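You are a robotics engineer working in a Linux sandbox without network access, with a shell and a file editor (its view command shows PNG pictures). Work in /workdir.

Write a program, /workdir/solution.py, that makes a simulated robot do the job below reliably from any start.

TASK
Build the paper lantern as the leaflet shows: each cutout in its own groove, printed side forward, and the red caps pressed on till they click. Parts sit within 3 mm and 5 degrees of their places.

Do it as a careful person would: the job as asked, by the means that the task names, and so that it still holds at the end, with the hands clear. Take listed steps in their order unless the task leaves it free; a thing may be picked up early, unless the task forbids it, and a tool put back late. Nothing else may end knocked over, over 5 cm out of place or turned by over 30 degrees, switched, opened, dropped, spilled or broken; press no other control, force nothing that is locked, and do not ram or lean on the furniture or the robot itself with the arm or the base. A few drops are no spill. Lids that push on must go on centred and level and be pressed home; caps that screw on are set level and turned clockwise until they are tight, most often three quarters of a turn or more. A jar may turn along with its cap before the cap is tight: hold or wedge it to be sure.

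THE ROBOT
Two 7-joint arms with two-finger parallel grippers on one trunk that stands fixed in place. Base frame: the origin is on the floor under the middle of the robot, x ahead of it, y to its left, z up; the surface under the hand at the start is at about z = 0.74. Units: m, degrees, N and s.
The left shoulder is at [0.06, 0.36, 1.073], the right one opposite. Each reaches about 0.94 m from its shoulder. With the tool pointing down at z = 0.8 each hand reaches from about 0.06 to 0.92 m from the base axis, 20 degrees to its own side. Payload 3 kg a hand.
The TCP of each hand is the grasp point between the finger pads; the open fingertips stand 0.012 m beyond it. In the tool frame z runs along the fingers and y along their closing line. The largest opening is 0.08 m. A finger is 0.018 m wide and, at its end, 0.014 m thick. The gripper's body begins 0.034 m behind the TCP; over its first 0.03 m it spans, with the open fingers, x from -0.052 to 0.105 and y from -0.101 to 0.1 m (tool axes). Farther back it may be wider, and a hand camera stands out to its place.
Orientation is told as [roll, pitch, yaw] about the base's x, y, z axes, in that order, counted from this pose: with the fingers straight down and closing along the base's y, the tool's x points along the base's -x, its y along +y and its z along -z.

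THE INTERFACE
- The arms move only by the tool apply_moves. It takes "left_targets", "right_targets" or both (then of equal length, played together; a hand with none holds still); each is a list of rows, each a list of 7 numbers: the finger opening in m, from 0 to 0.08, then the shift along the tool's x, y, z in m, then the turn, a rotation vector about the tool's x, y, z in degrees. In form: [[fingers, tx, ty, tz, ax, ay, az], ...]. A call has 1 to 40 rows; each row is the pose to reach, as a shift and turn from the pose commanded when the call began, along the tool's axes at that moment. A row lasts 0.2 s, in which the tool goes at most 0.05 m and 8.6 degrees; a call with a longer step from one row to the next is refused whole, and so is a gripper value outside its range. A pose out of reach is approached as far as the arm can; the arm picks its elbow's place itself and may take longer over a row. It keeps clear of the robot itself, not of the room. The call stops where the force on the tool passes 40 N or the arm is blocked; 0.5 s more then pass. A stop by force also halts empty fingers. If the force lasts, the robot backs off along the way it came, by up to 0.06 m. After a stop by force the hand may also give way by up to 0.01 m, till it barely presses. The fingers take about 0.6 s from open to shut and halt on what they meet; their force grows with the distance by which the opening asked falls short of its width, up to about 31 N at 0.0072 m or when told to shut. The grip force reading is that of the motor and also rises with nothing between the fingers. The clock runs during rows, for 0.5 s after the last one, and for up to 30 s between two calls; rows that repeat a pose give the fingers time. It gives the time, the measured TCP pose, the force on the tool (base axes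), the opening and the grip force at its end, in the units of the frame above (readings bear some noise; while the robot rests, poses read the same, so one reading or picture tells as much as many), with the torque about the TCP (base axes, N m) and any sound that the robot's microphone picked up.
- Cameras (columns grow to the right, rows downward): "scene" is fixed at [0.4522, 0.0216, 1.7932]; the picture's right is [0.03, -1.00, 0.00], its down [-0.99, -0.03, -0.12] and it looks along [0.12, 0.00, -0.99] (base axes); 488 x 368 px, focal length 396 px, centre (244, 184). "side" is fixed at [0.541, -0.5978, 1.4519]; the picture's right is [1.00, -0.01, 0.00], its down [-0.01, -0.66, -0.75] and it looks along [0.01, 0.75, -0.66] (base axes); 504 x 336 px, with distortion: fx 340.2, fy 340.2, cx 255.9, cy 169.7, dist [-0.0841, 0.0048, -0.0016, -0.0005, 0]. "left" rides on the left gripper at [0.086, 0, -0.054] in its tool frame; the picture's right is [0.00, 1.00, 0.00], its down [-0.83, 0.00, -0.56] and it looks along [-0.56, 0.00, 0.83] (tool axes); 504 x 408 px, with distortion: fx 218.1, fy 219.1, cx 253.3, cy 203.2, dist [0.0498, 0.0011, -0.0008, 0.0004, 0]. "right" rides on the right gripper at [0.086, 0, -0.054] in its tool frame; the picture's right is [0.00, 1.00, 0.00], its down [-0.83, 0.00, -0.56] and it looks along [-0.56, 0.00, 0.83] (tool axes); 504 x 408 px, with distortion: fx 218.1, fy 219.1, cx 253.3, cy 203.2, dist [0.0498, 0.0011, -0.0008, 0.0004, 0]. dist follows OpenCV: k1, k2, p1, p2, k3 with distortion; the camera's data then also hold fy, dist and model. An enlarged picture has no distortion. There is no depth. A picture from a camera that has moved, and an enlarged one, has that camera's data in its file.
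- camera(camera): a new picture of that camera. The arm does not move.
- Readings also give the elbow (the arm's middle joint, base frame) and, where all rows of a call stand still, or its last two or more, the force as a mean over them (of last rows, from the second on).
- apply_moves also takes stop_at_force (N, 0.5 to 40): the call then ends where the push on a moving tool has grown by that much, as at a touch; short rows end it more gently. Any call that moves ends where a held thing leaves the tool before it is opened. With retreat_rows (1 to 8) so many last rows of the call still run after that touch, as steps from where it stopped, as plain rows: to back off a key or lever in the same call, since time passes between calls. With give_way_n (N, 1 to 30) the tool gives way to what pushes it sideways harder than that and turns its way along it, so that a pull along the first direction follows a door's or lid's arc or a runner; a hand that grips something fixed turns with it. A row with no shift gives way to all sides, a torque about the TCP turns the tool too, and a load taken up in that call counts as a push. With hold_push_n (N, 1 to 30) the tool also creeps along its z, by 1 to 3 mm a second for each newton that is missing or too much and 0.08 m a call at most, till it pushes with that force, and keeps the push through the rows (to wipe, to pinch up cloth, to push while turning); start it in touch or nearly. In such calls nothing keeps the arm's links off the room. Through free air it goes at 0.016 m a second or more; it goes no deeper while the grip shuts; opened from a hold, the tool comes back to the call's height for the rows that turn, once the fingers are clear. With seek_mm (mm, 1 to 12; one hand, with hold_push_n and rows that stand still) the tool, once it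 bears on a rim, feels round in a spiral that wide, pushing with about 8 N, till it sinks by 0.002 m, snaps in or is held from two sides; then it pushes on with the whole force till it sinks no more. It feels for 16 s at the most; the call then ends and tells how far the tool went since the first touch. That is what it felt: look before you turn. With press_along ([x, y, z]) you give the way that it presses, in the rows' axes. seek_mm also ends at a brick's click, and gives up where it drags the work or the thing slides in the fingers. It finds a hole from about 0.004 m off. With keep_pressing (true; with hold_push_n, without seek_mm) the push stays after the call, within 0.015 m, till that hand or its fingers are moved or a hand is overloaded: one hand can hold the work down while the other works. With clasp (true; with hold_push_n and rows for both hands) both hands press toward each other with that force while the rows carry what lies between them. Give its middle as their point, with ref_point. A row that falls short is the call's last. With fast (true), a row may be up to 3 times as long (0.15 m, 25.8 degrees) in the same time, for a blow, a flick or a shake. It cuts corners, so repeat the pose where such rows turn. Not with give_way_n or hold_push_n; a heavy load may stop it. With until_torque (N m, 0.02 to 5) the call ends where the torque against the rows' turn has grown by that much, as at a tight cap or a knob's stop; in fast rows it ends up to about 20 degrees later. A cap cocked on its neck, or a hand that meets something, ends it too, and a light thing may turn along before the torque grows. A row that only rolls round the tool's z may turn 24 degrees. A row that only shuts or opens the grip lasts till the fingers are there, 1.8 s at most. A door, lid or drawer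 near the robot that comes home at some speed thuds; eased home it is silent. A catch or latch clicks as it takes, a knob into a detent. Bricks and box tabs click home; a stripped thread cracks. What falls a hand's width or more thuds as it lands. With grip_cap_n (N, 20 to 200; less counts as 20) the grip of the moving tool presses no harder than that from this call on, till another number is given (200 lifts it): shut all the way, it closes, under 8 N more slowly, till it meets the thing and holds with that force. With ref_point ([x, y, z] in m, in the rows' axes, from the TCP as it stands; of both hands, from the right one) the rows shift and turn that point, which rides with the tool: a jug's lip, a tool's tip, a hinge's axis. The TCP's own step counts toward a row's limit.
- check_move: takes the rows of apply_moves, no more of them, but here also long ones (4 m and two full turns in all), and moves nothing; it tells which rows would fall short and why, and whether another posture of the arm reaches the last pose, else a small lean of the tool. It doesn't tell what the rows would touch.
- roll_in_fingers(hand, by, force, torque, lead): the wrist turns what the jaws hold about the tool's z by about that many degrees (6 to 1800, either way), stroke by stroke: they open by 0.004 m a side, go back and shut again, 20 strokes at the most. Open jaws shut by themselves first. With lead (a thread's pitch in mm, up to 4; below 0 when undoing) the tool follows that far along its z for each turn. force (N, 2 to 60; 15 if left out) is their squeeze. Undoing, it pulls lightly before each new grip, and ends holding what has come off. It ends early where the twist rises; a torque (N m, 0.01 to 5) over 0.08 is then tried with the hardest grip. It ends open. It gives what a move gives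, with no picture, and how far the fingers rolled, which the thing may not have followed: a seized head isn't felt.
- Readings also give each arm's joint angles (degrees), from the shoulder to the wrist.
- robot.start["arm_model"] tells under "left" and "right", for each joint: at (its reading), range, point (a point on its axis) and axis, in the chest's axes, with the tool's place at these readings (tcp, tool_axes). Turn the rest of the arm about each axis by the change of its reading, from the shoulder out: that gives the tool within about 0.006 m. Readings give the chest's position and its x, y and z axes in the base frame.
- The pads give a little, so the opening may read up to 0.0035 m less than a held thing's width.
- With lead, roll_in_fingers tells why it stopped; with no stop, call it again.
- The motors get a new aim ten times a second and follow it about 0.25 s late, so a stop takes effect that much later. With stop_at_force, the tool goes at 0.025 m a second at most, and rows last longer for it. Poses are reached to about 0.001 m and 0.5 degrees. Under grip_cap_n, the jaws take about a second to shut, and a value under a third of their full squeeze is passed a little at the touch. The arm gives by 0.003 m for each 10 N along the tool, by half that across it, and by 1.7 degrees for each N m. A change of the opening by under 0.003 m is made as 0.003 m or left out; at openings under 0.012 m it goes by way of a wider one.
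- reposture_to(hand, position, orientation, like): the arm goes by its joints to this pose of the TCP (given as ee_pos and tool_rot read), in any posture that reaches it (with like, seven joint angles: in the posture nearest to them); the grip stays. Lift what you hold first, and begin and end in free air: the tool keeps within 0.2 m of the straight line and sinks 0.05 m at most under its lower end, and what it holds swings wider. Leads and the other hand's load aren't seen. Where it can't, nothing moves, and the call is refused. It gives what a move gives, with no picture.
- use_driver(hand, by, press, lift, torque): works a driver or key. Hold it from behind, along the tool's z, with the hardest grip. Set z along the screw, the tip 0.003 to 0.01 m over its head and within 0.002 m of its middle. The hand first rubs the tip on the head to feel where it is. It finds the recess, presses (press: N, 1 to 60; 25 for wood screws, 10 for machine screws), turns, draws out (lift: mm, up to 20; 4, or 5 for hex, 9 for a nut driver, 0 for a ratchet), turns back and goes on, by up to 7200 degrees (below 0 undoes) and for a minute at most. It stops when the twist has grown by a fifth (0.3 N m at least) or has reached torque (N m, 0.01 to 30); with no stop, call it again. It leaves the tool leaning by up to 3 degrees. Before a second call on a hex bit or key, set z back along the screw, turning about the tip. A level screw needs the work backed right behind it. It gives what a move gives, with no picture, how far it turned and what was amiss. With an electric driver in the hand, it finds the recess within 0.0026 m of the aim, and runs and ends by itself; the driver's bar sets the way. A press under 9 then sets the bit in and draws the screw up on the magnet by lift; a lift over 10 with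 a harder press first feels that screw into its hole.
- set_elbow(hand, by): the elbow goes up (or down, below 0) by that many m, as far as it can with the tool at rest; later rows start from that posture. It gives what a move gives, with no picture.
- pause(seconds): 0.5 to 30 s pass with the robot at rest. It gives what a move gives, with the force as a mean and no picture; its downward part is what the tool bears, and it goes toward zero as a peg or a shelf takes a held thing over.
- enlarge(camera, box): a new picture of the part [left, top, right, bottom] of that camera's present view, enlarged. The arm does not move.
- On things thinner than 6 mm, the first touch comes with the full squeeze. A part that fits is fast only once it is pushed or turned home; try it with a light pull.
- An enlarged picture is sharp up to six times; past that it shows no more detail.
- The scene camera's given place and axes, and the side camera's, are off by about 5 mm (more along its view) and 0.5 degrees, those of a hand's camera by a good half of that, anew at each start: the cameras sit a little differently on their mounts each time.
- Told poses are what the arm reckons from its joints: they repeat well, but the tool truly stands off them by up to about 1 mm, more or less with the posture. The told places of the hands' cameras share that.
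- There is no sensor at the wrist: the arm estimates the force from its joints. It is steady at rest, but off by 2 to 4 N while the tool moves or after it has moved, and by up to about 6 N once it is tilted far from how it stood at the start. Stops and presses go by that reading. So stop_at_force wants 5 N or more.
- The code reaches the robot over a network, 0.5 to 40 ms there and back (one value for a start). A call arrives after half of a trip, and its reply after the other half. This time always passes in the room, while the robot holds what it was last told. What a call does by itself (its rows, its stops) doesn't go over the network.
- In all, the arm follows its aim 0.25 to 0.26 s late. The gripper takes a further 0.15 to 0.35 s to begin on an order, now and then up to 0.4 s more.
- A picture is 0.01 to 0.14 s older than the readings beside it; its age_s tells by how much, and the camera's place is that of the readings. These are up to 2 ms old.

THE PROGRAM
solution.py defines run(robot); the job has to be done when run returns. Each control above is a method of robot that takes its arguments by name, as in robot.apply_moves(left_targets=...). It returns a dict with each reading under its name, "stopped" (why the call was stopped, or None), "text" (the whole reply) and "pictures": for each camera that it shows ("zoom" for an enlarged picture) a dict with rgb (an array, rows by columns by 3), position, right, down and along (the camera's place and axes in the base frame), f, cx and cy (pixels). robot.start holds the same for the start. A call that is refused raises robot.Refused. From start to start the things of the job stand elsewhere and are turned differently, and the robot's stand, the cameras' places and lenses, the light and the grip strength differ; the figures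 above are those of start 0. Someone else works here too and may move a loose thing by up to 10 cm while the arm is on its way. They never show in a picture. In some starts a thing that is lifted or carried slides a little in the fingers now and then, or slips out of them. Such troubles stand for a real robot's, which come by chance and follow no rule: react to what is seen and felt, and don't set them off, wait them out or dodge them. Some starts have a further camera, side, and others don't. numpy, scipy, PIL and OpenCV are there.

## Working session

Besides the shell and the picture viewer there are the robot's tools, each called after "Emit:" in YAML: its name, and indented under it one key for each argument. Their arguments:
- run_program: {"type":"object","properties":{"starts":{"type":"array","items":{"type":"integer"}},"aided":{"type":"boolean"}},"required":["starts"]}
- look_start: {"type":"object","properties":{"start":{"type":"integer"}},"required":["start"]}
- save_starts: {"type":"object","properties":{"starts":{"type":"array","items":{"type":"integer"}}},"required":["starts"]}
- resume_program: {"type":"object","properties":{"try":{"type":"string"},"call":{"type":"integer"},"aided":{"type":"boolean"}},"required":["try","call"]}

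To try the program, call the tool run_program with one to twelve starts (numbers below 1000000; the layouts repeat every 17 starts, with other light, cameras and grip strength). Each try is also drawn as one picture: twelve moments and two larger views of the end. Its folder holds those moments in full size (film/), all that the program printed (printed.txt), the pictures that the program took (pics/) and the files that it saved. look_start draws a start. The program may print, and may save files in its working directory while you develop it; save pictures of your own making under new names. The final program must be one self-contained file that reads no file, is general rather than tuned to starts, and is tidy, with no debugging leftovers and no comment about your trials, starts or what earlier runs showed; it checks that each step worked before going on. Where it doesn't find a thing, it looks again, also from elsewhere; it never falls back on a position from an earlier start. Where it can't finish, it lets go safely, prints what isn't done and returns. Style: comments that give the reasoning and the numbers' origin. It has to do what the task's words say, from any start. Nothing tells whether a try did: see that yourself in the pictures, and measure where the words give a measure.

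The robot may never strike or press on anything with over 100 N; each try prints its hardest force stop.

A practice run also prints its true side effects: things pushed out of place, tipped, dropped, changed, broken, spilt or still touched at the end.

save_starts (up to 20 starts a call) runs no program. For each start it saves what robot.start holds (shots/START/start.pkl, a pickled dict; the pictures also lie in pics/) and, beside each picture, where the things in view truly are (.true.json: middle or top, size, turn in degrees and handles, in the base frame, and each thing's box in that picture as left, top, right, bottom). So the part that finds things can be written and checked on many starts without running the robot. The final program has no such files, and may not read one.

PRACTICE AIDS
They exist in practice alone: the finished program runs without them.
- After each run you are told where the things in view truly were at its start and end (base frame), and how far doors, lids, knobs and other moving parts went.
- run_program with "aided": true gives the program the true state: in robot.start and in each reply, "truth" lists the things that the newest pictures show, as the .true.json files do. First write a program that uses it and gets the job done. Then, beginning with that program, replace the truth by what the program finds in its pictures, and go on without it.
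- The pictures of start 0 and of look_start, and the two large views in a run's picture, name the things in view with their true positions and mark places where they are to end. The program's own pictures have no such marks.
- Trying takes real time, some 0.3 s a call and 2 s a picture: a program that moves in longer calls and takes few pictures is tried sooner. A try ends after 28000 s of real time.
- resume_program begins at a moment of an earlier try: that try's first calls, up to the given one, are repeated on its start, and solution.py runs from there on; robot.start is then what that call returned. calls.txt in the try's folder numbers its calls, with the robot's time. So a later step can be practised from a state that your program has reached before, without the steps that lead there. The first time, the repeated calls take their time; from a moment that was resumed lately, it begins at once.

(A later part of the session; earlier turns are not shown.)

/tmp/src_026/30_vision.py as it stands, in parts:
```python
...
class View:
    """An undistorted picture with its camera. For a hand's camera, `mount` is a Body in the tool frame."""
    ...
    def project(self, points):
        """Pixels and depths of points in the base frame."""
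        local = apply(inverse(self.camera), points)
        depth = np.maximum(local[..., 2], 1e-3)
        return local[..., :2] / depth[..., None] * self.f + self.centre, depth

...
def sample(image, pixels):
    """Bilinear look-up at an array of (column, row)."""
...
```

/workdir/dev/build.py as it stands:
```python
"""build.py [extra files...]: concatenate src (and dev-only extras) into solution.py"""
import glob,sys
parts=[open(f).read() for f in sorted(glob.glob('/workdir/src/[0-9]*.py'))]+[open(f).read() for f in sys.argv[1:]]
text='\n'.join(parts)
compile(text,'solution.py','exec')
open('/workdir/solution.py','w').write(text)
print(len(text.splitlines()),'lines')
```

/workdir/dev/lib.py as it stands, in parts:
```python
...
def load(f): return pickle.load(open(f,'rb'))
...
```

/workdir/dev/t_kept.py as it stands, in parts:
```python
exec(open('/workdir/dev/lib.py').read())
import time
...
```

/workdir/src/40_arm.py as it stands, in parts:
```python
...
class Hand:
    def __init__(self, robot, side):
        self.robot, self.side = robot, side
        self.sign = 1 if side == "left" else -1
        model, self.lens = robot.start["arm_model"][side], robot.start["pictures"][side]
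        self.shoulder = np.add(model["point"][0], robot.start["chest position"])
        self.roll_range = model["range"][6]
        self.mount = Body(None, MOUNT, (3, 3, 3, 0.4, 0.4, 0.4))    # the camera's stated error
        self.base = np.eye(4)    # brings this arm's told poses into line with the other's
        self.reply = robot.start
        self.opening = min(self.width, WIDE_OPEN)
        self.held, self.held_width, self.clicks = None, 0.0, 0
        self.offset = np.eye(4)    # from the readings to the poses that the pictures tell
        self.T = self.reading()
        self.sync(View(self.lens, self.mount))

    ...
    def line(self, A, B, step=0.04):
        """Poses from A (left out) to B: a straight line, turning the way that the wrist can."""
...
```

```bash
cd /workdir; python dev/sumry.py 027; grep -n "TROUBLE the left hand was stopped" -B12 runs/027_start1/log.txt | head -40 | cut -c1-260
```

```text
== 027_start0
 65 118.9  -> [479.1 343.0 987.4] F [0.0 5.0 0.0] w 24.9 g 31 left hand out of reach, approached as far as the arm can: row 4 (row 4: joint 5 at its end (1 is at
 66 120.5  -> [479.1 343.3 987.4] F [-0.7 4.6 0.8] w 80.0 g 0 heard: thud
 67 121.2  -> [465.3 344.1 992.4] F [0.0 4.5 0.3] w 80.0 g 0 left hand out of reach, approached as far as the arm can: row 1 (row 1: the arm would meet the robot
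 69 122.9    truth [('roof frame', [0.592, 0.402, 0.763], -90.0, 0)]
103 182.8 INSTALLED roof
104 185.7 end cpu 34
== 027_start1
 68 122.8  -> [544.2 320.7 1032.6] F [-1.4 1.6 0.8] w 79.8 g 0 the left forearm leant on something, up to 16 N | heard: thud | stops so far: 1
 71 125.7    truth [('roof frame', [0.544, 0.321, 0.763], -88.0, 0)]
 73 128.4 TROUBLE the left hand was stopped on its way
 83 142.1 TROUBLE the roof couldn't be built in
 83 142.1 GAVE UP roof
 85 145.5 end cpu 18
== 027_start11
 69 134.5  -> [479.9 458.1 965.9] F [-4.1 2.9 -1.9] w 80.1 g 0 heard: thud
 72 138.3    truth [('roof frame', [0.569, 0.465, 0.763], 88.0, 0)]
 73 140.1  -> [433.3 459.2 993.8] F [-3.9 4.4 -1.8] w 80.1 g 0 left hand out of reach, approached as far as the arm can: row 2 (row 2: joint 4, 7 at its end (1 i
110 202.9 INSTALLED roof
111 205.2 end cpu 32
== 027_start4
 68 127.8  -> [549.2 297.3 985.7] F [0.4 1.0 -0.8] w 24.6 g 44 left hand out of reach, approached as far as the arm can: row 16 (row 16: joint 2, 5 at its end (1
 69 129.4  -> [549.1 297.7 985.5] F [-0.2 0.4 1.3] w 79.9 g 0 heard: thud
 72 132.0    truth [('roof frame', [0.627, 0.367, 0.763], -115.0, 0)]
107 197.7 INSTALLED roof
108 200.7 end cpu 34
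92- 64 115.4     apply l 1 [0.0 0.0 0.0 0.0]  -> [543.6 320.2 766.8] F [-2.7 0.5 0.9] w 24.7 g 41 
93- 65 117.3     apply l 7 [0.0 -0.3 -1.2 -166.2]  -> [543.5 319.9 933.9] F [-1.4 1.1 -1.8] w 24.7 g 41 
94- 66 118.5     apply l 3 [0.0 -0.2 -0.7 -100.0]  -> [544.4 319.4 1033.4] F [-2.0 1.3 -1.8] w 24.7 g 42 
95- 67 121.5     apply l 20 [0.0 80.2 4.5 66.7]  -> [544.0 318.9 1033.0] F [-1.3 1.0 -0.6] w 24.7 g 41 the left forearm leant on something, up to 39 N | stops so far: 1 | stopped in row 2 (left hand): the arm was blocked (forearm on something outside)
96- 68 122.8     apply l 1 [80.0 0.0 0.0 0.0]  -> [544.2 320.7 1032.6] F [-1.4 1.6 0.8] w 79.8 g 0 the left forearm leant on something, up to 16 N | heard: thud | stops so far: 1
97- 69 123.9     apply l 2 [80.0 -0.0 0.0 -50.0]  -> [544.5 318.4 1073.1] F [-0.7 2.8 -0.9] w 79.8 g 0 the left forearm leant on something, up to 27 N | stops so far: 2 | stopped in row 2 (left hand): the arm was blocked (forearm on something outside)
98- 70 125.7     apply l 6 [80.0 0.0 0.0 0.0]  -> [544.3 318.5 1072.6] F [-1.0 2.7 -0.6] w 79.8 g 0 the left forearm leant on something, up to 10 N | stops so far: 2
99- 71 125.7    truth [('roof frame', [0.544, 0.321, 0.763], -88.0, 0)]
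100- 71 125.7 TROUBLE the roof slipped out of the fingers
101- 71 125.7 find_again roof 
102- 72 126.7     apply l 2 [80.0 -0.4 -0.0 -37.1]  -> [544.1 319.5 1109.2] F [-1.0 1.1 0.0] w 79.8 g 0 the left forearm leant on something, up to 10 N | stops so far: 2
103- 73 128.4     apply l 7 [80.0 77.7 48.9 -1.1]  -> [540.8 320.1 1109.6] F [-1.9 1.6 0.1] w 79.8 g 0 the left forearm leant on something, up to 28 N | stops so far: 3 | stopped in row 2 (left hand): the arm was blocked (forearm on something outside)
104: 73 128.4 TROUBLE the left hand was stopped on its way
105- 73 128.4 find_again roof 
106- 74 130.2     apply l 6 [80.0 75.3 45.9 -0.9]  -> [528.2 326.4 1109.9] F [-2.4 -0.2 0.0] w 79.8 g 0 the left forearm leant on something, up to 38 N | hardest press of base, trunk or arm so far: 36 N | stops so far: 4 | stopped in row 3 (left hand): the arm
107: 74 130.2 TROUBLE the left hand was stopped on its way
108- 74 130.2 find_again roof 
109- 75 131.2     apply l 6 [80.0 66.1 33.5 -0.5]  -> [517.0 332.2 1110.7] F [-2.1 -0.5 -0.4] w 79.8 g 0 the left forearm leant on something, up to 47 N | hardest press of base, trunk or arm so far: 36 N | stops so far: 5 | stopped in row 3 (left hand): the ar
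110: 75 131.2 TROUBLE the left hand was stopped on its way
111- 75 131.2 find_again roof 
112- 76 133.2     apply l 5 [80.0 56.8 23.8 0.3]  -> [513.8 332.1 1110.4] F [-1.0 0.3 0.2] w 79.8 g 0 the left forearm leant on something, up to 50 N | hardest press of base, trunk or arm so far: 49 N | stops so far: 6 | stopped in row 2 (left hand): the arm w
113: 76 133.2 TROUBLE the left hand was stopped on its way
114- 76 133.2 find_again roof 
115- 77 135.0     apply l 5 [80.0 54.1 23.2 0.3]  -> [502.7 338.7 1110.4] F [-0.8 0.0 0.1] w 79.8 g 0 the left forearm leant on something, up to 36 N | hardest press of base, trunk or arm so far: 49 N | stops so far: 7 | stopped in row 3 (left hand): the arm w
116: 77 135.0 TROUBLE the left hand was stopped on its way
117- 77 135.0 find_again roof 
118- 78 136.1     apply l 5 [80.0 43.4 15.1 0.6]  -> [490.7 346.5 1110.6] F [-1.4 1.2 0.4] w 79.8 g 0 the left forearm leant on something, up to 25 N | hardest press of base, trunk or arm so far: 49 N | stops so far: 8 | stopped in row 3 (left hand): the arm w
119: 78 136.1 TROUBLE the left hand was stopped on its way
120- 78 136.1 find_again roof 
121- 79 138.0     apply l 4 [80.0 30.6 8.1 0.8]  -> [486.0 345.2 1110.6] F [-1.2 0.8 -0.2] w 79.8 g 0 the left forearm leant on something, up to 56 N | hardest press of base, trunk or arm so far: 53 N | stops so far: 9 | stopped in row 2 (left hand): the arm w
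122: 79 138.0 TROUBLE the left hand was stopped on its way
123- 79 138.0 find_again roof 
124- 80 139.9     apply l 4 [80.0 26.9 10.4 1.0]  -> [478.6 352.1 1110.9] F [-1.1 0.6 -1.6] w 79.8 g 0 the left forearm leant on something, up to 30 N | hardest press of base, trunk or arm so far: 53 N | stops so far: 10 | stopped in row 3 (left hand): the arm
125: 80 139.9 TROUBLE the left hand was stopped on its way
126- 80 139.9 find_again roof 
127- 81 141.1     apply l 3 [80.0 17.8 5.6 1.0]  -> [464.3 364.3 1110.0] F [-0.6 0.0 0.0] w 79.8 g 0 hardest press of base, trunk or arm so far: 53 N | stops so far: 10
128- 83 142.1     apply l 5 [80.0 -6.0 31.9 0.4]  -> [469.2 369.7 1110.9] F [-2.3 -0.1 0.9] w 79.8 g 0 the left forearm leant on something, up to 17 N | hardest press of base, trunk or arm so far: 53 N | stops so far: 11 | stopped in row 2 (left hand): the arm
129: 83 142.1 TROUBLE the left hand was stopped on its way
```

View /workdir/runs/027_start1/film.png

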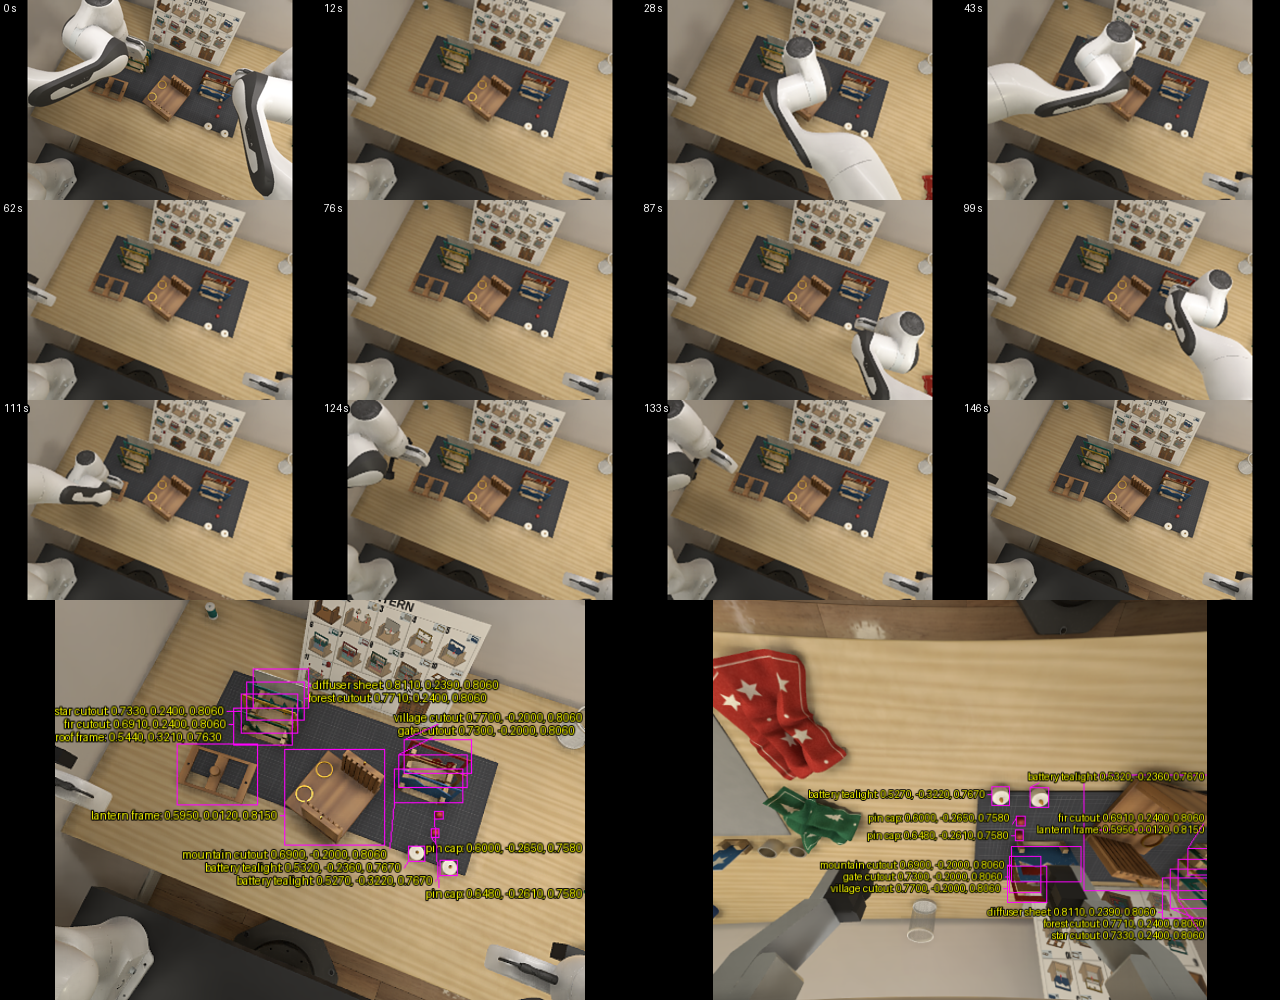

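```bash
cd /workdir; grep -l "leant on" runs/*/log.txt; python - <<'E'
import pickle,numpy as np
R=pickle.load(open('runs/027_start1/rec.pkl','rb'))
for i,(n,kw,o) in enumerate(R):
    if 58<=i<=85 and 'left_elbow' in o: print(i,n,o['left_ee_pos'],o['left_tool_rot'],o['left_elbow'],o['left_joint angles'],'leant' in o['text'])
E
sed -n 95p runs/027_start1/log.txt
```

```text
runs/016_start10/log.txt
runs/016_start2/log.txt
runs/027_start1/log.txt
58 apply_moves [0.5436, 0.3187, 0.9235] [-0.1, 0.6, 2.5] [0.1591, 0.3519, 1.384] [2.8, 3.0, 2.0, 139.3, 0.1, 38.3, 7.2] False
60 apply_moves [0.5444, 0.3196, 0.8082] [0.0, 0.1, 2.5] [0.243, 0.3478, 1.344] [3.2, 19.4, 1.4, 139.4, -1.3, 21.3, 8.3] False
62 apply_moves [0.5431, 0.3201, 0.7921] [0.0, 0.1, 2.5] [0.2539, 0.3471, 1.335] [3.2, 21.9, 1.2, 139.1, -1.5, 19.1, 8.3] False
63 apply_moves [0.5437, 0.3207, 0.7669] [0.0, 0.1, 2.5] [0.273, 0.3459, 1.321] [3.4, 26.1, 1.0, 138.0, -1.7, 16.0, 8.4] False
64 apply_moves [0.5436, 0.3202, 0.7668] [-0.4, 0.0, 2.5] [0.273, 0.347, 1.321] [2.8, 26.1, 1.6, 138.1, -1.2, 15.8, 7.9] False
65 apply_moves [0.5435, 0.3199, 0.9339] [-0.4, 0.0, 2.5] [0.1499, 0.3531, 1.3869] [2.2, 1.5, 2.5, 139.4, 0.5, 39.0, 6.8] False
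66 apply_moves [0.5444, 0.3194, 1.0334] [-0.4, 0.0, 2.5] [0.097, 0.355, 1.397] [2.2, -8.0, 2.5, 133.7, 0.9, 54.3, 6.6] False
67 apply_moves [0.544, 0.3189, 1.033] [-0.1, -0.2, 2.5] [0.1311, 0.541, 1.335] [87.2, -37.9, -75.0, 131.2, -40.4, 66.2, 37.3] True
68 apply_moves [0.5442, 0.3207, 1.0326] [0.0, -0.2, 2.5] [0.1299, 0.5402, 1.3358] [87.0, -37.7, -75.0, 131.2, -40.2, 66.1, 37.0] True
69 apply_moves [0.5445, 0.3184, 1.0731] [0.0, -0.5, 2.4] [0.122, 0.5411, 1.337] [85.1, -38.7, -69.8, 128.1, -38.4, 71.4, 36.5] True
70 apply_moves [0.5443, 0.3185, 1.0726] [0.0, -0.5, 2.3] [0.122, 0.5411, 1.337] [85.0, -38.7, -69.8, 128.2, -38.5, 71.4, 36.5] True
72 apply_moves [0.5441, 0.3195, 1.1092] [0.0, -0.5, 2.4] [0.117, 0.5409, 1.339] [84.0, -39.2, -66.2, 124.6, -36.7, 76.4, 35.8] True
73 apply_moves [0.5408, 0.3201, 1.1096] [0.2, -0.4, 1.1] [0.109, 0.5298, 1.3478] [81.2, -36.7, -64.6, 125.3, -34.3, 75.0, 32.7] True
74 apply_moves [0.5282, 0.3264, 1.1099] [0.4, -0.4, -4.1] [0.0931, 0.529, 1.35] [76.3, -36.7, -61.0, 127.7, -33.4, 74.6, 26.6] True
75 apply_moves [0.517, 0.3322, 1.1107] [0.6, -0.5, -9.0] [0.0841, 0.5411, 1.3439] [74.6, -39.3, -59.3, 129.6, -34.9, 75.7, 22.7] True
76 apply_moves [0.5138, 0.3321, 1.1104] [0.9, -0.4, -10.2] [0.0768, 0.529, 1.3519] [71.7, -37.1, -57.3, 130.2, -32.8, 74.5, 20.0] True
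77 apply_moves [0.5027, 0.3387, 1.1104] [1.1, 0.0, -15.0] [0.063, 0.526, 1.354] [67.3, -37.2, -54.2, 132.1, -31.7, 74.5, 13.9] True
78 apply_moves [0.4907, 0.3465, 1.1106] [0.9, 0.2, -20.0] [0.052, 0.5389, 1.3459] [65.9, -40.3, -53.2, 133.8, -33.1, 75.9, 9.4] True
79 apply_moves [0.486, 0.3452, 1.1106] [1.2, 0.5, -21.1] [0.0462, 0.5301, 1.3521] [63.1, -38.9, -50.9, 134.6, -31.5, 75.2, 7.3] True
80 apply_moves [0.4786, 0.3521, 1.1109] [0.8, 0.2, -24.4] [0.032, 0.5238, 1.3539] [58.8, -38.7, -48.3, 136.1, -29.9, 74.3, 2.1] True
81 apply_moves [0.4643, 0.3643, 1.11] [0.1, 0.0, -29.9] [0.0181, 0.539, 1.3429] [57.4, -42.7, -48.0, 138.1, -31.4, 75.8, -3.3] False
83 apply_moves [0.4692, 0.3697, 1.1109] [0.3, 0.0, -33.8] [0.021, 0.541, 1.3421] [58.2, -42.6, -49.3, 137.2, -32.2, 76.1, -7.6] True
84 apply_moves [0.4693, 0.3696, 1.1598] [0.2, -0.1, -33.7] [0.0191, 0.5358, 1.3449] [57.7, -42.5, -45.4, 131.3, -29.2, 82.4, -8.6] True
85 reposture_to [0.3503, 0.4102, 1.1033] [-0.2, 0.0, 0.1] [-0.1259, 0.3571, 1.3409] [-3.5, -49.4, -5.5, 155.9, -4.1, 73.4, -5.8] False
 67 121.5     apply l 20 [0.0 80.2 4.5 66.7]  -> [544.0 318.9 1033.0] F [-1.3 1.0 -0.6] w 24.7 g 41 the left forearm leant on something, up to 39 N | stops so far: 1 | stopped in row 2 (left hand): the arm was blocked (forearm on something outside)
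```

```bash
cd /workdir; grep "leant on" runs/016_start10/log.txt runs/016_start2/log.txt | cut -c1-330; cat > dev/elbows.py <<'E'
import pickle,numpy as np,glob,sys
for pat in sys.argv[1:]:
  for f in sorted(glob.glob('/workdir/runs/'+pat+'*/rec.pkl')):
    R=pickle.load(open(f,'rb')); out=[]
    for s,sg in(('left',1),('right',-1)):
        E=np.array([[i,*o[s+'_elbow'],*o[s+'_ee_pos']] for i,(n,kw,o) in enumerate(R) if s+'_elbow' in o])
        j=np.argmax(sg*E[:,2]); k=np.argmax(sg*E[:,5])
        out.append('%s elbow y %.3f (call %d) n>.48:%d xmin %.2f zmin %.2f tcp y %.2f'%(s[0],E[j,2],E[j,0],(sg*E[:,2]>.48).sum(),E[:,1].min(),E[:,3].min(),E[k,5]))
    print(f.split('/')[-2],*out,sep=' | ')
E
python dev/elbows.py 016 017 024 025 026
```

```text
runs/016_start10/log.txt:299 465.1     apply l 16 [30.0 508.4 -94.8 -131.7]  -> [363.5 314.8 1079.3] F [-2.7 -0.4 -0.2] w 30.0 g 0 the left forearm leant on something, up to 47 N | hardest press of base, trunk or arm so far: 46 N | stops so far: 1 | stopped in row 14 (left hand): the arm was blocked
runs/016_start10/log.txt:300 466.1     apply l 5 [30.0 49.8 65.6 -24.6]  -> [364.1 314.1 1080.1] F [-1.5 1.4 0.3] w 30.0 g 0 the left forearm leant on something, up to 32 N | hardest press of base, trunk or arm so far: 46 N | stops so far: 2 | stopped in row 3 (left hand): the arm was blocked
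runs/016_start10/log.txt:301 467.4     apply l 5 [30.0 51.2 65.8 -23.2]  -> [362.4 315.4 1081.7] F [-1.1 -0.1 -0.4] w 30.0 g 0 the left forearm leant on something, up to 37 N | hardest press of base, trunk or arm so far: 46 N | stops so far: 3 | stopped in row 2 (left hand): the arm was blocked
runs/016_start10/log.txt:302 469.1     apply l 5 [30.0 48.7 65.3 -21.8]  -> [357.3 323.7 1083.9] F [-0.6 0.4 0.8] w 30.0 g 0 the left forearm leant on something, up to 85 N | hardest press of base, trunk or arm so far: 46 N | stops so far: 4 | stopped in row 2 (left hand): the arm was blocked
runs/016_start10/log.txt:303 470.8     apply l 4 [30.0 40.4 59.4 -19.4]  -> [357.1 323.3 1083.9] F [-1.2 0.1 0.2] w 30.0 g 0 the left forearm leant on something, up to 42 N | hardest press of base, trunk or arm so far: 46 N | stops so far: 5 | stopped in row 2 (left hand): the arm was blocked
runs/016_start10/log.txt:304 472.2     apply l 4 [30.0 40.4 59.7 -19.4]  -> [329.0 390.2 1102.8] F [-1.3 0.7 0.0] w 30.0 g 0 the left forearm leant on something, up to 18 N | hardest press of base, trunk or arm so far: 46 N | stops so far: 5
runs/016_start2/log.txt:191 317.1     apply l 20 [14.0 -55.0 -404.4 -117.2]  -> [435.9 261.1 1054.4] F [0.3 0.1 0.7] w 14.3 g 0 the left forearm leant on something, up to 46 N | stops so far: 1 | stopped in row 13 (left hand): the arm was blocked
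runs/016_start2/log.txt:192 318.2     apply l 10 [14.0 164.5 -30.1 -48.9]  -> [424.5 273.9 1059.5] F [-0.4 0.0 0.9] w 14.3 g 0 the left forearm leant on something, up to 44 N | stops so far: 2 | stopped in row 3 (left hand): the arm was blocked (forearm on something outside)
runs/016_start2/log.txt:193 320.0     apply l 9 [14.0 149.7 -11.0 -43.5]  -> [421.2 276.6 1059.8] F [1.2 -0.1 0.8] w 14.3 g 0 the left forearm leant on something, up to 32 N | stops so far: 3 | stopped in row 2 (left hand): the arm was blocked
runs/016_start2/log.txt:256 420.9     apply l 18 [14.0 -89.8 -188.7 -46.6]  -> [350.4 345.1 1114.1] F [1.0 0.4 0.1] w 14.3 g 0 the left forearm leant on something, up to 32 N | stops so far: 4 | stopped in row 6 (left hand): the arm was blocked
runs/016_start2/log.txt:266 434.8     apply l 18 [14.0 -90.2 -188.9 -45.7]  -> [348.6 346.6 1113.1] F [-0.3 -0.6 0.2] w 14.3 g 0 the left forearm leant on something, up to 23 N | stops so far: 5 | stopped in row 5 (left hand): the arm was blocked
runs/016_start2/log.txt:267 435.6     apply l 6 [14.0 33.8 33.8 7.1]  -> [348.9 347.7 1112.7] F [-0.3 -0.7 0.6] w 14.3 g 0 the left forearm leant on something, up to 21 N | stops so far: 6 | stopped in row 2 (left hand): the arm was blocked
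runs/016_start2/log.txt:268 437.3     apply l 6 [14.0 33.4 33.0 6.8]  -> [328.3 390.3 1102.7] F [1.4 -0.2 -0.8] w 14.3 g 0 the left forearm leant on something, up to 17 N | stops so far: 6
runs/016_start2/log.txt:273 445.7     apply l 17 [14.0 -90.1 -189.5 -45.6]  -> [345.7 352.5 1112.1] F [0.3 -1.7 -1.0] w 14.3 g 0 the left forearm leant on something, up to 25 N | stops so far: 7 | stopped in row 5 (left hand): the arm was blocked
runs/016_start2/log.txt:274 447.2     apply l 5 [14.0 27.7 30.4 6.7]  -> [329.3 389.6 1102.6] F [0.0 0.0 -0.7] w 14.3 g 0 the left forearm leant on something, up to 8 N | stops so far: 7
runs/016_start2/log.txt:283 459.2     apply l 17 [14.0 -89.6 -189.4 -44.7]  -> [346.0 355.6 1111.2] F [-0.1 0.5 -1.5] w 14.3 g 0 the left forearm leant on something, up to 19 N | stops so far: 8 | stopped in row 5 (left hand): the arm was blocked
runs/016_start2/log.txt:284 460.7     apply l 5 [14.0 26.4 27.9 6.2]  -> [328.9 389.4 1102.4] F [0.5 0.2 -0.1] w 14.3 g 0 the left forearm leant on something, up to 10 N | stops so far: 8
runs/016_start2/log.txt:289 469.8     apply l 17 [14.0 -89.9 -189.1 -45.6]  -> [345.4 355.8 1112.1] F [-0.3 -0.8 -1.2] w 14.3 g 0 the left forearm leant on something, up to 38 N | hardest press of base, trunk or arm so far: 36 N | stops so far: 9 | stopped in row 5 (left hand): the arm was blocked
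runs/016_start2/log.txt:295 479.6     apply l 17 [14.0 -90.0 -189.0 -45.4]  -> [344.1 358.0 1109.9] F [0.3 -0.7 -0.7] w 14.3 g 0 the left forearm leant on something, up to 24 N | hardest press of base, trunk or arm so far: 36 N | stops so far: 10 | stopped in row 4 (left hand): the arm was blocked
runs/016_start2/log.txt:296 481.2     apply l 5 [14.0 23.0 26.8 5.4]  -> [328.6 389.3 1103.4] F [0.3 0.2 -0.3] w 14.3 g 0 the left forearm leant on something, up to 6 N | hardest press of base, trunk or arm so far: 36 N | stops so far: 10
016_start10 | l elbow y 0.674 (call 300) n>.48:62 xmin -0.15 zmin 1.12 tcp y 0.39 | r elbow y -0.603 (call 327) n>.48:39 xmin -0.15 zmin 1.11 tcp y -0.39
016_start11 | l elbow y 0.534 (call 67) n>.48:40 xmin -0.15 zmin 1.08 tcp y 0.46 | r elbow y -0.374 (call 2) n>.48:0 xmin -0.15 zmin 1.15 tcp y -0.58
016_start12 | l elbow y 0.381 (call 100) n>.48:0 xmin -0.15 zmin 1.25 tcp y 0.43 | r elbow y -0.367 (call 52) n>.48:0 xmin -0.15 zmin 1.22 tcp y -0.39
016_start13 | l elbow y 0.394 (call 267) n>.48:0 xmin -0.15 zmin 1.13 tcp y 0.39 | r elbow y -0.573 (call 354) n>.48:17 xmin -0.15 zmin 1.14 tcp y -0.39
016_start14 | l elbow y 0.463 (call 65) n>.48:0 xmin -0.15 zmin 1.14 tcp y 0.56 | r elbow y -0.551 (call 318) n>.48:31 xmin -0.15 zmin 1.10 tcp y -0.45
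016_start15 | l elbow y 0.420 (call 307) n>.48:0 xmin -0.15 zmin 1.17 tcp y 0.40 | r elbow y -0.559 (call 358) n>.48:18 xmin -0.15 zmin 1.19 tcp y -0.39
016_start16 | l elbow y 0.430 (call 126) n>.48:0 xmin -0.15 zmin 1.17 tcp y 0.39 | r elbow y -0.389 (call 100) n>.48:0 xmin -0.15 zmin 1.31 tcp y -0.39
016_start2 | l elbow y 0.611 (call 266) n>.48:60 xmin -0.15 zmin 1.19 tcp y 0.39 | r elbow y -0.585 (call 242) n>.48:18 xmin -0.15 zmin 1.14 tcp y -0.39
016_start5 | l elbow y 0.453 (call 27) n>.48:0 xmin -0.15 zmin 1.11 tcp y 0.39 | r elbow y -0.590 (call 246) n>.48:7 xmin -0.15 zmin 1.15 tcp y -0.39
016_start7 | l elbow y 0.598 (call 205) n>.48:10 xmin -0.15 zmin 1.19 tcp y 0.39 | r elbow y -0.401 (call 74) n>.48:0 xmin -0.15 zmin 1.21 tcp y -0.45
016_start8 | l elbow y 0.480 (call 253) n>.48:0 xmin -0.15 zmin 1.13 tcp y 0.39 | r elbow y -0.458 (call 299) n>.48:0 xmin -0.15 zmin 1.14 tcp y -0.39
016_start9 | l elbow y 0.465 (call 122) n>.48:0 xmin -0.15 zmin 1.14 tcp y 0.60 | r elbow y -0.423 (call 113) n>.48:0 xmin -0.15 zmin 1.10 tcp y -0.45
017_start16 | l elbow y 0.390 (call 174) n>.48:0 xmin -0.13 zmin 1.17 tcp y 0.41 | r elbow y -0.448 (call 111) n>.48:0 xmin -0.13 zmin 1.20 tcp y -0.41
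017_start36 | l elbow y 0.358 (call 5) n>.48:0 xmin -0.13 zmin 1.18 tcp y 0.41 | r elbow y -0.387 (call 47) n>.48:0 xmin -0.13 zmin 1.22 tcp y -0.41
017_start37 | l elbow y 0.425 (call 108) n>.48:0 xmin -0.13 zmin 1.14 tcp y 0.53 | r elbow y -0.385 (call 116) n>.48:0 xmin -0.13 zmin 1.21 tcp y -0.45
017_start38 | l elbow y 0.460 (call 141) n>.48:0 xmin -0.13 zmin 1.14 tcp y 0.54 | r elbow y -0.404 (call 135) n>.48:0 xmin -0.13 zmin 1.14 tcp y -0.59
017_start40 | l elbow y 0.362 (call 133) n>.48:0 xmin -0.13 zmin 1.13 tcp y 0.41 | r elbow y -0.450 (call 187) n>.48:0 xmin -0.13 zmin 1.14 tcp y -0.41
017_start43 | l elbow y 0.408 (call 177) n>.48:0 xmin -0.13 zmin 1.16 tcp y 0.41 | r elbow y -0.360 (call 259) n>.48:0 xmin -0.13 zmin 1.20 tcp y -0.41
017_start50 | l elbow y 0.396 (call 171) n>.48:0 xmin -0.13 zmin 1.17 tcp y 0.41 | r elbow y -0.359 (call 323) n>.48:0 xmin -0.13 zmin 1.21 tcp y -0.41
017_start7 | l elbow y 0.361 (call 192) n>.48:0 xmin -0.13 zmin 1.20 tcp y 0.41 | r elbow y -0.449 (call 142) n>.48:0 xmin -0.13 zmin 1.22 tcp y -0.41
024_start0 | l elbow y 0.462 (call 93) n>.48:0 xmin -0.13 zmin 1.17 tcp y 0.65 | r elbow y -0.442 (call 112) n>.48:0 xmin -0.13 zmin 1.19 tcp y -0.74
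024_start10 | l elbow y 0.449 (call 292) n>.48:0 xmin -0.13 zmin 1.13 tcp y 0.43 | r elbow y -0.448 (call 217) n>.48:0 xmin -0.13 zmin 1.11 tcp y -0.41
024_start11 | l elbow y 0.448 (call 338) n>.48:0 xmin -0.13 zmin 1.08 tcp y 0.46 | r elbow y -0.686 (call 149) n>.48:25 xmin -0.13 zmin 1.02 tcp y -0.58
025_start2 | l elbow y 0.378 (call 79) n>.48:0 xmin -0.13 zmin 1.34 tcp y 0.41 | r elbow y -0.387 (call 46) n>.48:0 xmin -0.13 zmin 1.32 tcp y -0.41
025_start3 | l elbow y 0.359 (call 82) n>.48:0 xmin -0.13 zmin 1.32 tcp y 0.41 | r elbow y -0.359 (call 32) n>.48:0 xmin -0.13 zmin 1.28 tcp y -0.41
025_start4 | l elbow y 0.359 (call 8) n>.48:0 xmin -0.13 zmin 1.20 tcp y 0.41 | r elbow y -0.357 (call 58) n>.48:0 xmin -0.13 zmin 1.14 tcp y -0.41
026_start12 | l elbow y 0.420 (call 712) n>.48:0 xmin -0.13 zmin 1.22 tcp y 0.50 | r elbow y -0.394 (call 687) n>.48:0 xmin -0.13 zmin 1.20 tcp y -0.45
026_start3 | l elbow y 0.358 (call 5) n>.48:0 xmin -0.13 zmin 1.20 tcp y 0.41 | r elbow y -0.359 (call 32) n>.48:0 xmin -0.13 zmin 1.10 tcp y -0.41
026_start4 | l elbow y 0.388 (call 166) n>.48:0 xmin -0.13 zmin 1.07 tcp y 0.41 | r elbow y -0.375 (call 128) n>.48:0 xmin -0.13 zmin 1.13 tcp y -0.41
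026_start6 | l elbow y 0.381 (call 215) n>.48:0 xmin -0.13 zmin 1.23 tcp y 0.41 | r elbow y -0.406 (call 70) n>.48:0 xmin -0.13 zmin 1.14 tcp y -0.41
```

```bash
cd /workdir; python - <<'E'
import cv2,glob,numpy as np
ims=[]
for s in range(17):
    f=sorted(glob.glob(f'shots/{s}/**/*scene*.png',recursive=True))[0]
    im=cv2.resize(cv2.imread(f),(366,276),interpolation=cv2.INTER_AREA); cv2.putText(im,str(s),(4,22),0,.8,(0,255,255),2); ims.append(im)
ims+=[ims[0]*0]*3
cv2.imwrite('v/a.png',np.vstack([np.hstack(ims[i:i+5]) for i in range(0,20,5)]))
E
```

```text
(no output)
```

View /workdir/v/a.png

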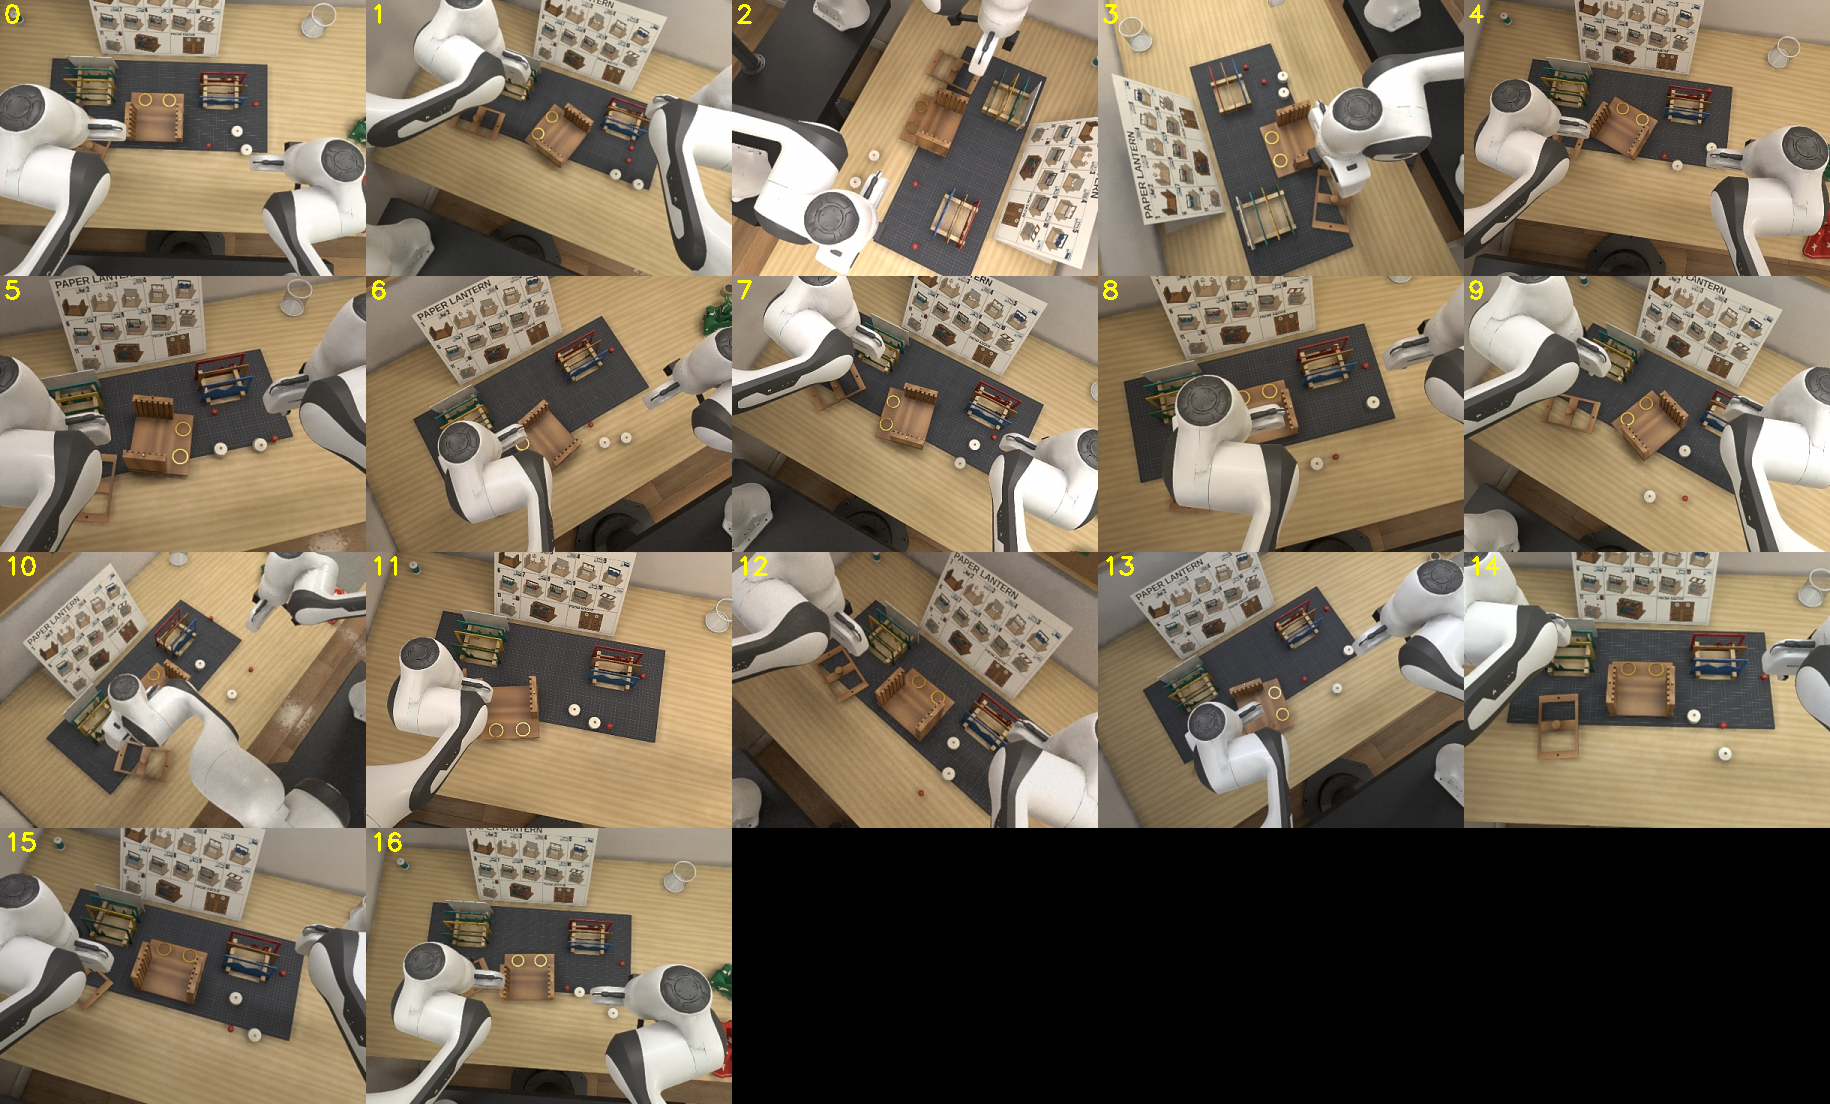

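```bash
cd /workdir; python - <<'E'
import pickle,numpy as np,json,glob
for run,s,a,b in(('024_start11','right',136,156),('017_start38','left',134,144),('017_start40','right',180,190),('017_start16','right',106,113)):
    R=pickle.load(open(f'runs/{run}/rec.pkl','rb')); print(run)
    for i,(n,kw,o) in enumerate(R):
        if a<=i<=b and s+'_elbow' in o and (s+'_targets' in kw or kw.get('hand')==s): print(i,n[:5],len(kw.get(s+'_targets',[])),np.round(o[s+'_ee_pos'],2),np.round(o[s+'_tool_rot']),np.round(o[s+'_elbow'],2),np.round(o[s+'_joint angles']),'reach' in o['text'])
for s in range(17):
    for f in glob.glob(f'shots/{s}/**/*.true.json',recursive=True):
        t=json.load(open(f)); t=t if isinstance(t,list) else t.get('things',t)
        m=[x['centre'] for x in t if 'board' in x['name']]
        if m: print(s,m[0],end='; '); break
E
```

```text
024_start11
147 apply 20 [ 0.37 -0.3   1.11] [-12. -38. 104.] [-0.11 -0.54  1.29] [ 35. -60. -40. 160.   6.  62. -93.] False
148 apply 20 [ 0.39 -0.19  1.12] [ -79.   24. -180.] [ 0.03 -0.68  1.1 ] [  70.  -89.  -78.  169.  -13.   28. -182.] False
149 apply 3 [ 0.39 -0.19  1.12] [-80.  30. 179.] [ 0.04 -0.69  1.08] [  72.  -90.  -80.  169.  -15.   26. -186.] False
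151 apply 11 [ 0.37 -0.09  1.16] [-45.  30. 180.] [ 0.02 -0.57  1.32] [  68.  -53.  -35.  166.  -16.   13. -146.] False
154 apply 4 [ 0.39 -0.05  1.12] [-45.  30. 180.] [ 0.08 -0.52  1.36] [  78.  -40.  -42.  163.  -14.    1. -147.] False
155 apply 1 [ 0.4  -0.04  1.11] [-46.  29. 179.] [ 0.1  -0.51  1.36] [  81.  -36.  -44.  162.  -13.   -3. -147.] False
156 apply 3 [ 0.41 -0.02  1.09] [-45.  29. 180.] [ 0.12 -0.48  1.37] [  87.  -31.  -49.  160.  -12.   -6. -147.] False
017_start38
139 apply 13 [0.56 0.26 0.93] [ 0.  0. 80.] [0.18 0.35 1.38] [ -9.   7.  20. 134.  -3.  40.  94.] False
141 apply 20 [0.83 0.52 0.93] [  0.   0. -72.] [0.35 0.46 1.18] [-26.  58.  26.  54. -23.  73. -76.] False
142 apply 3 [0.84 0.54 0.93] [  0.  -0. -80.] [0.37 0.45 1.14] [-23.  65.  26.  39. -24.  79. -86.] False
144 apply 16 [0.73 0.5  1.11] [-0. 17. -0.] [0.32 0.43 1.26] [-21.  42.  19.  50. -14. 107.  -7.] False
017_start40
187 apply 17 [ 0.42 -0.2   1.15] [  0. -20.  90.] [-0.02 -0.45  1.38] [ 36. -35. -17. 143.  10.  64. -72.] False
189 repos 0 [ 0.35 -0.41  1.1 ] [ 0. -0.  0.] [-0.13 -0.36  1.34] [ -3. -49.  -6. 156.  -4.  73.  -6.] False
017_start16
111 apply 17 [ 0.42 -0.2   1.15] [  0. -20.  90.] [-0.02 -0.45  1.38] [ 36. -35. -17. 142.  10.  65. -72.] False
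113 repos 0 [ 0.35 -0.41  1.1 ] [-0.  0. -0.] [-0.13 -0.35  1.34] [ -4. -49.  -5. 156.  -4.  73.  -6.] False
0 [0.69, 0.12, 0.744]; 1 [0.685, 0.02, 0.744]; 2 [0.69, 0.02, 0.744]; 3 [0.69, 0.02, 0.744]; 4 [0.74, 0.07, 0.744]; 5 [0.69, 0.02, 0.744]; 6 [0.74, 0.07, 0.744]; 7 [0.69, 0.02, 0.744]; 8 [0.69, 0.12, 0.744]; 9 [0.69, 0.12, 0.744]; 10 [0.74, 0.12, 0.744]; 12 [0.69, 0.17, 0.744]; 13 [0.74, 0.07, 0.744]; 14 [0.69, 0.068, 0.744]; 15 [0.69, 0.12, 0.744]; 16 [0.69, 0.12, 0.744]; 
```

```bash
cd /workdir; python dev/build.py; python - <<'E'
exec(open('/workdir/dev/lib.py').read())
import pickle
ims=[]
for run,my in(('027_start1',.02),('025_start2',.02),('024_start10',.12),('027_start0',.12),('027_start4',.07),('027_start11',.17)):
    R=pickle.load(open(f'runs/{run}/rec.pkl','rb'))
    n,kw,o=next(r for r in R if r[0]=='enlarge' and r[1]['camera']=='left')
    p=dict(o['pictures']['zoom']); p['rgb']=cv2.imdecode(p['rgb'],1); v=View(p)
    z=p['rgb'].copy()
    # rectified plan view at table level
    X,Y=np.meshgrid(np.arange(1.15,.25,-.002),np.arange(my+.8,my+.1,-.002),indexing='ij')
    im=sample(z,v.project(np.dstack([X,Y,0*X+.74]))[0]).copy()
    for d in (.7,.6,.5,.39):
        c=int((.8-d)/.002); cv2.line(im,(c,0),(c,30),(255,0,0),1); cv2.putText(im,str(d),(c-10,42),0,.4,(255,0,0),1)
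    for x in (1.1,1.0,.9): r=int((1.15-x)/.002); cv2.line(im,(300,r),(350,r),(0,0,255),1); cv2.putText(im,str(x),(320,r),0,.4,(0,0,255),1)
    cv2.putText(im,run,(4,440),0,.5,(255,255,0),1); ims.append(im[...,::-1])
cv2.imwrite('v/a.png',np.vstack([np.hstack(ims[:3]),np.hstack(ims[3:])]))
E
```

```text
2152 lines
```

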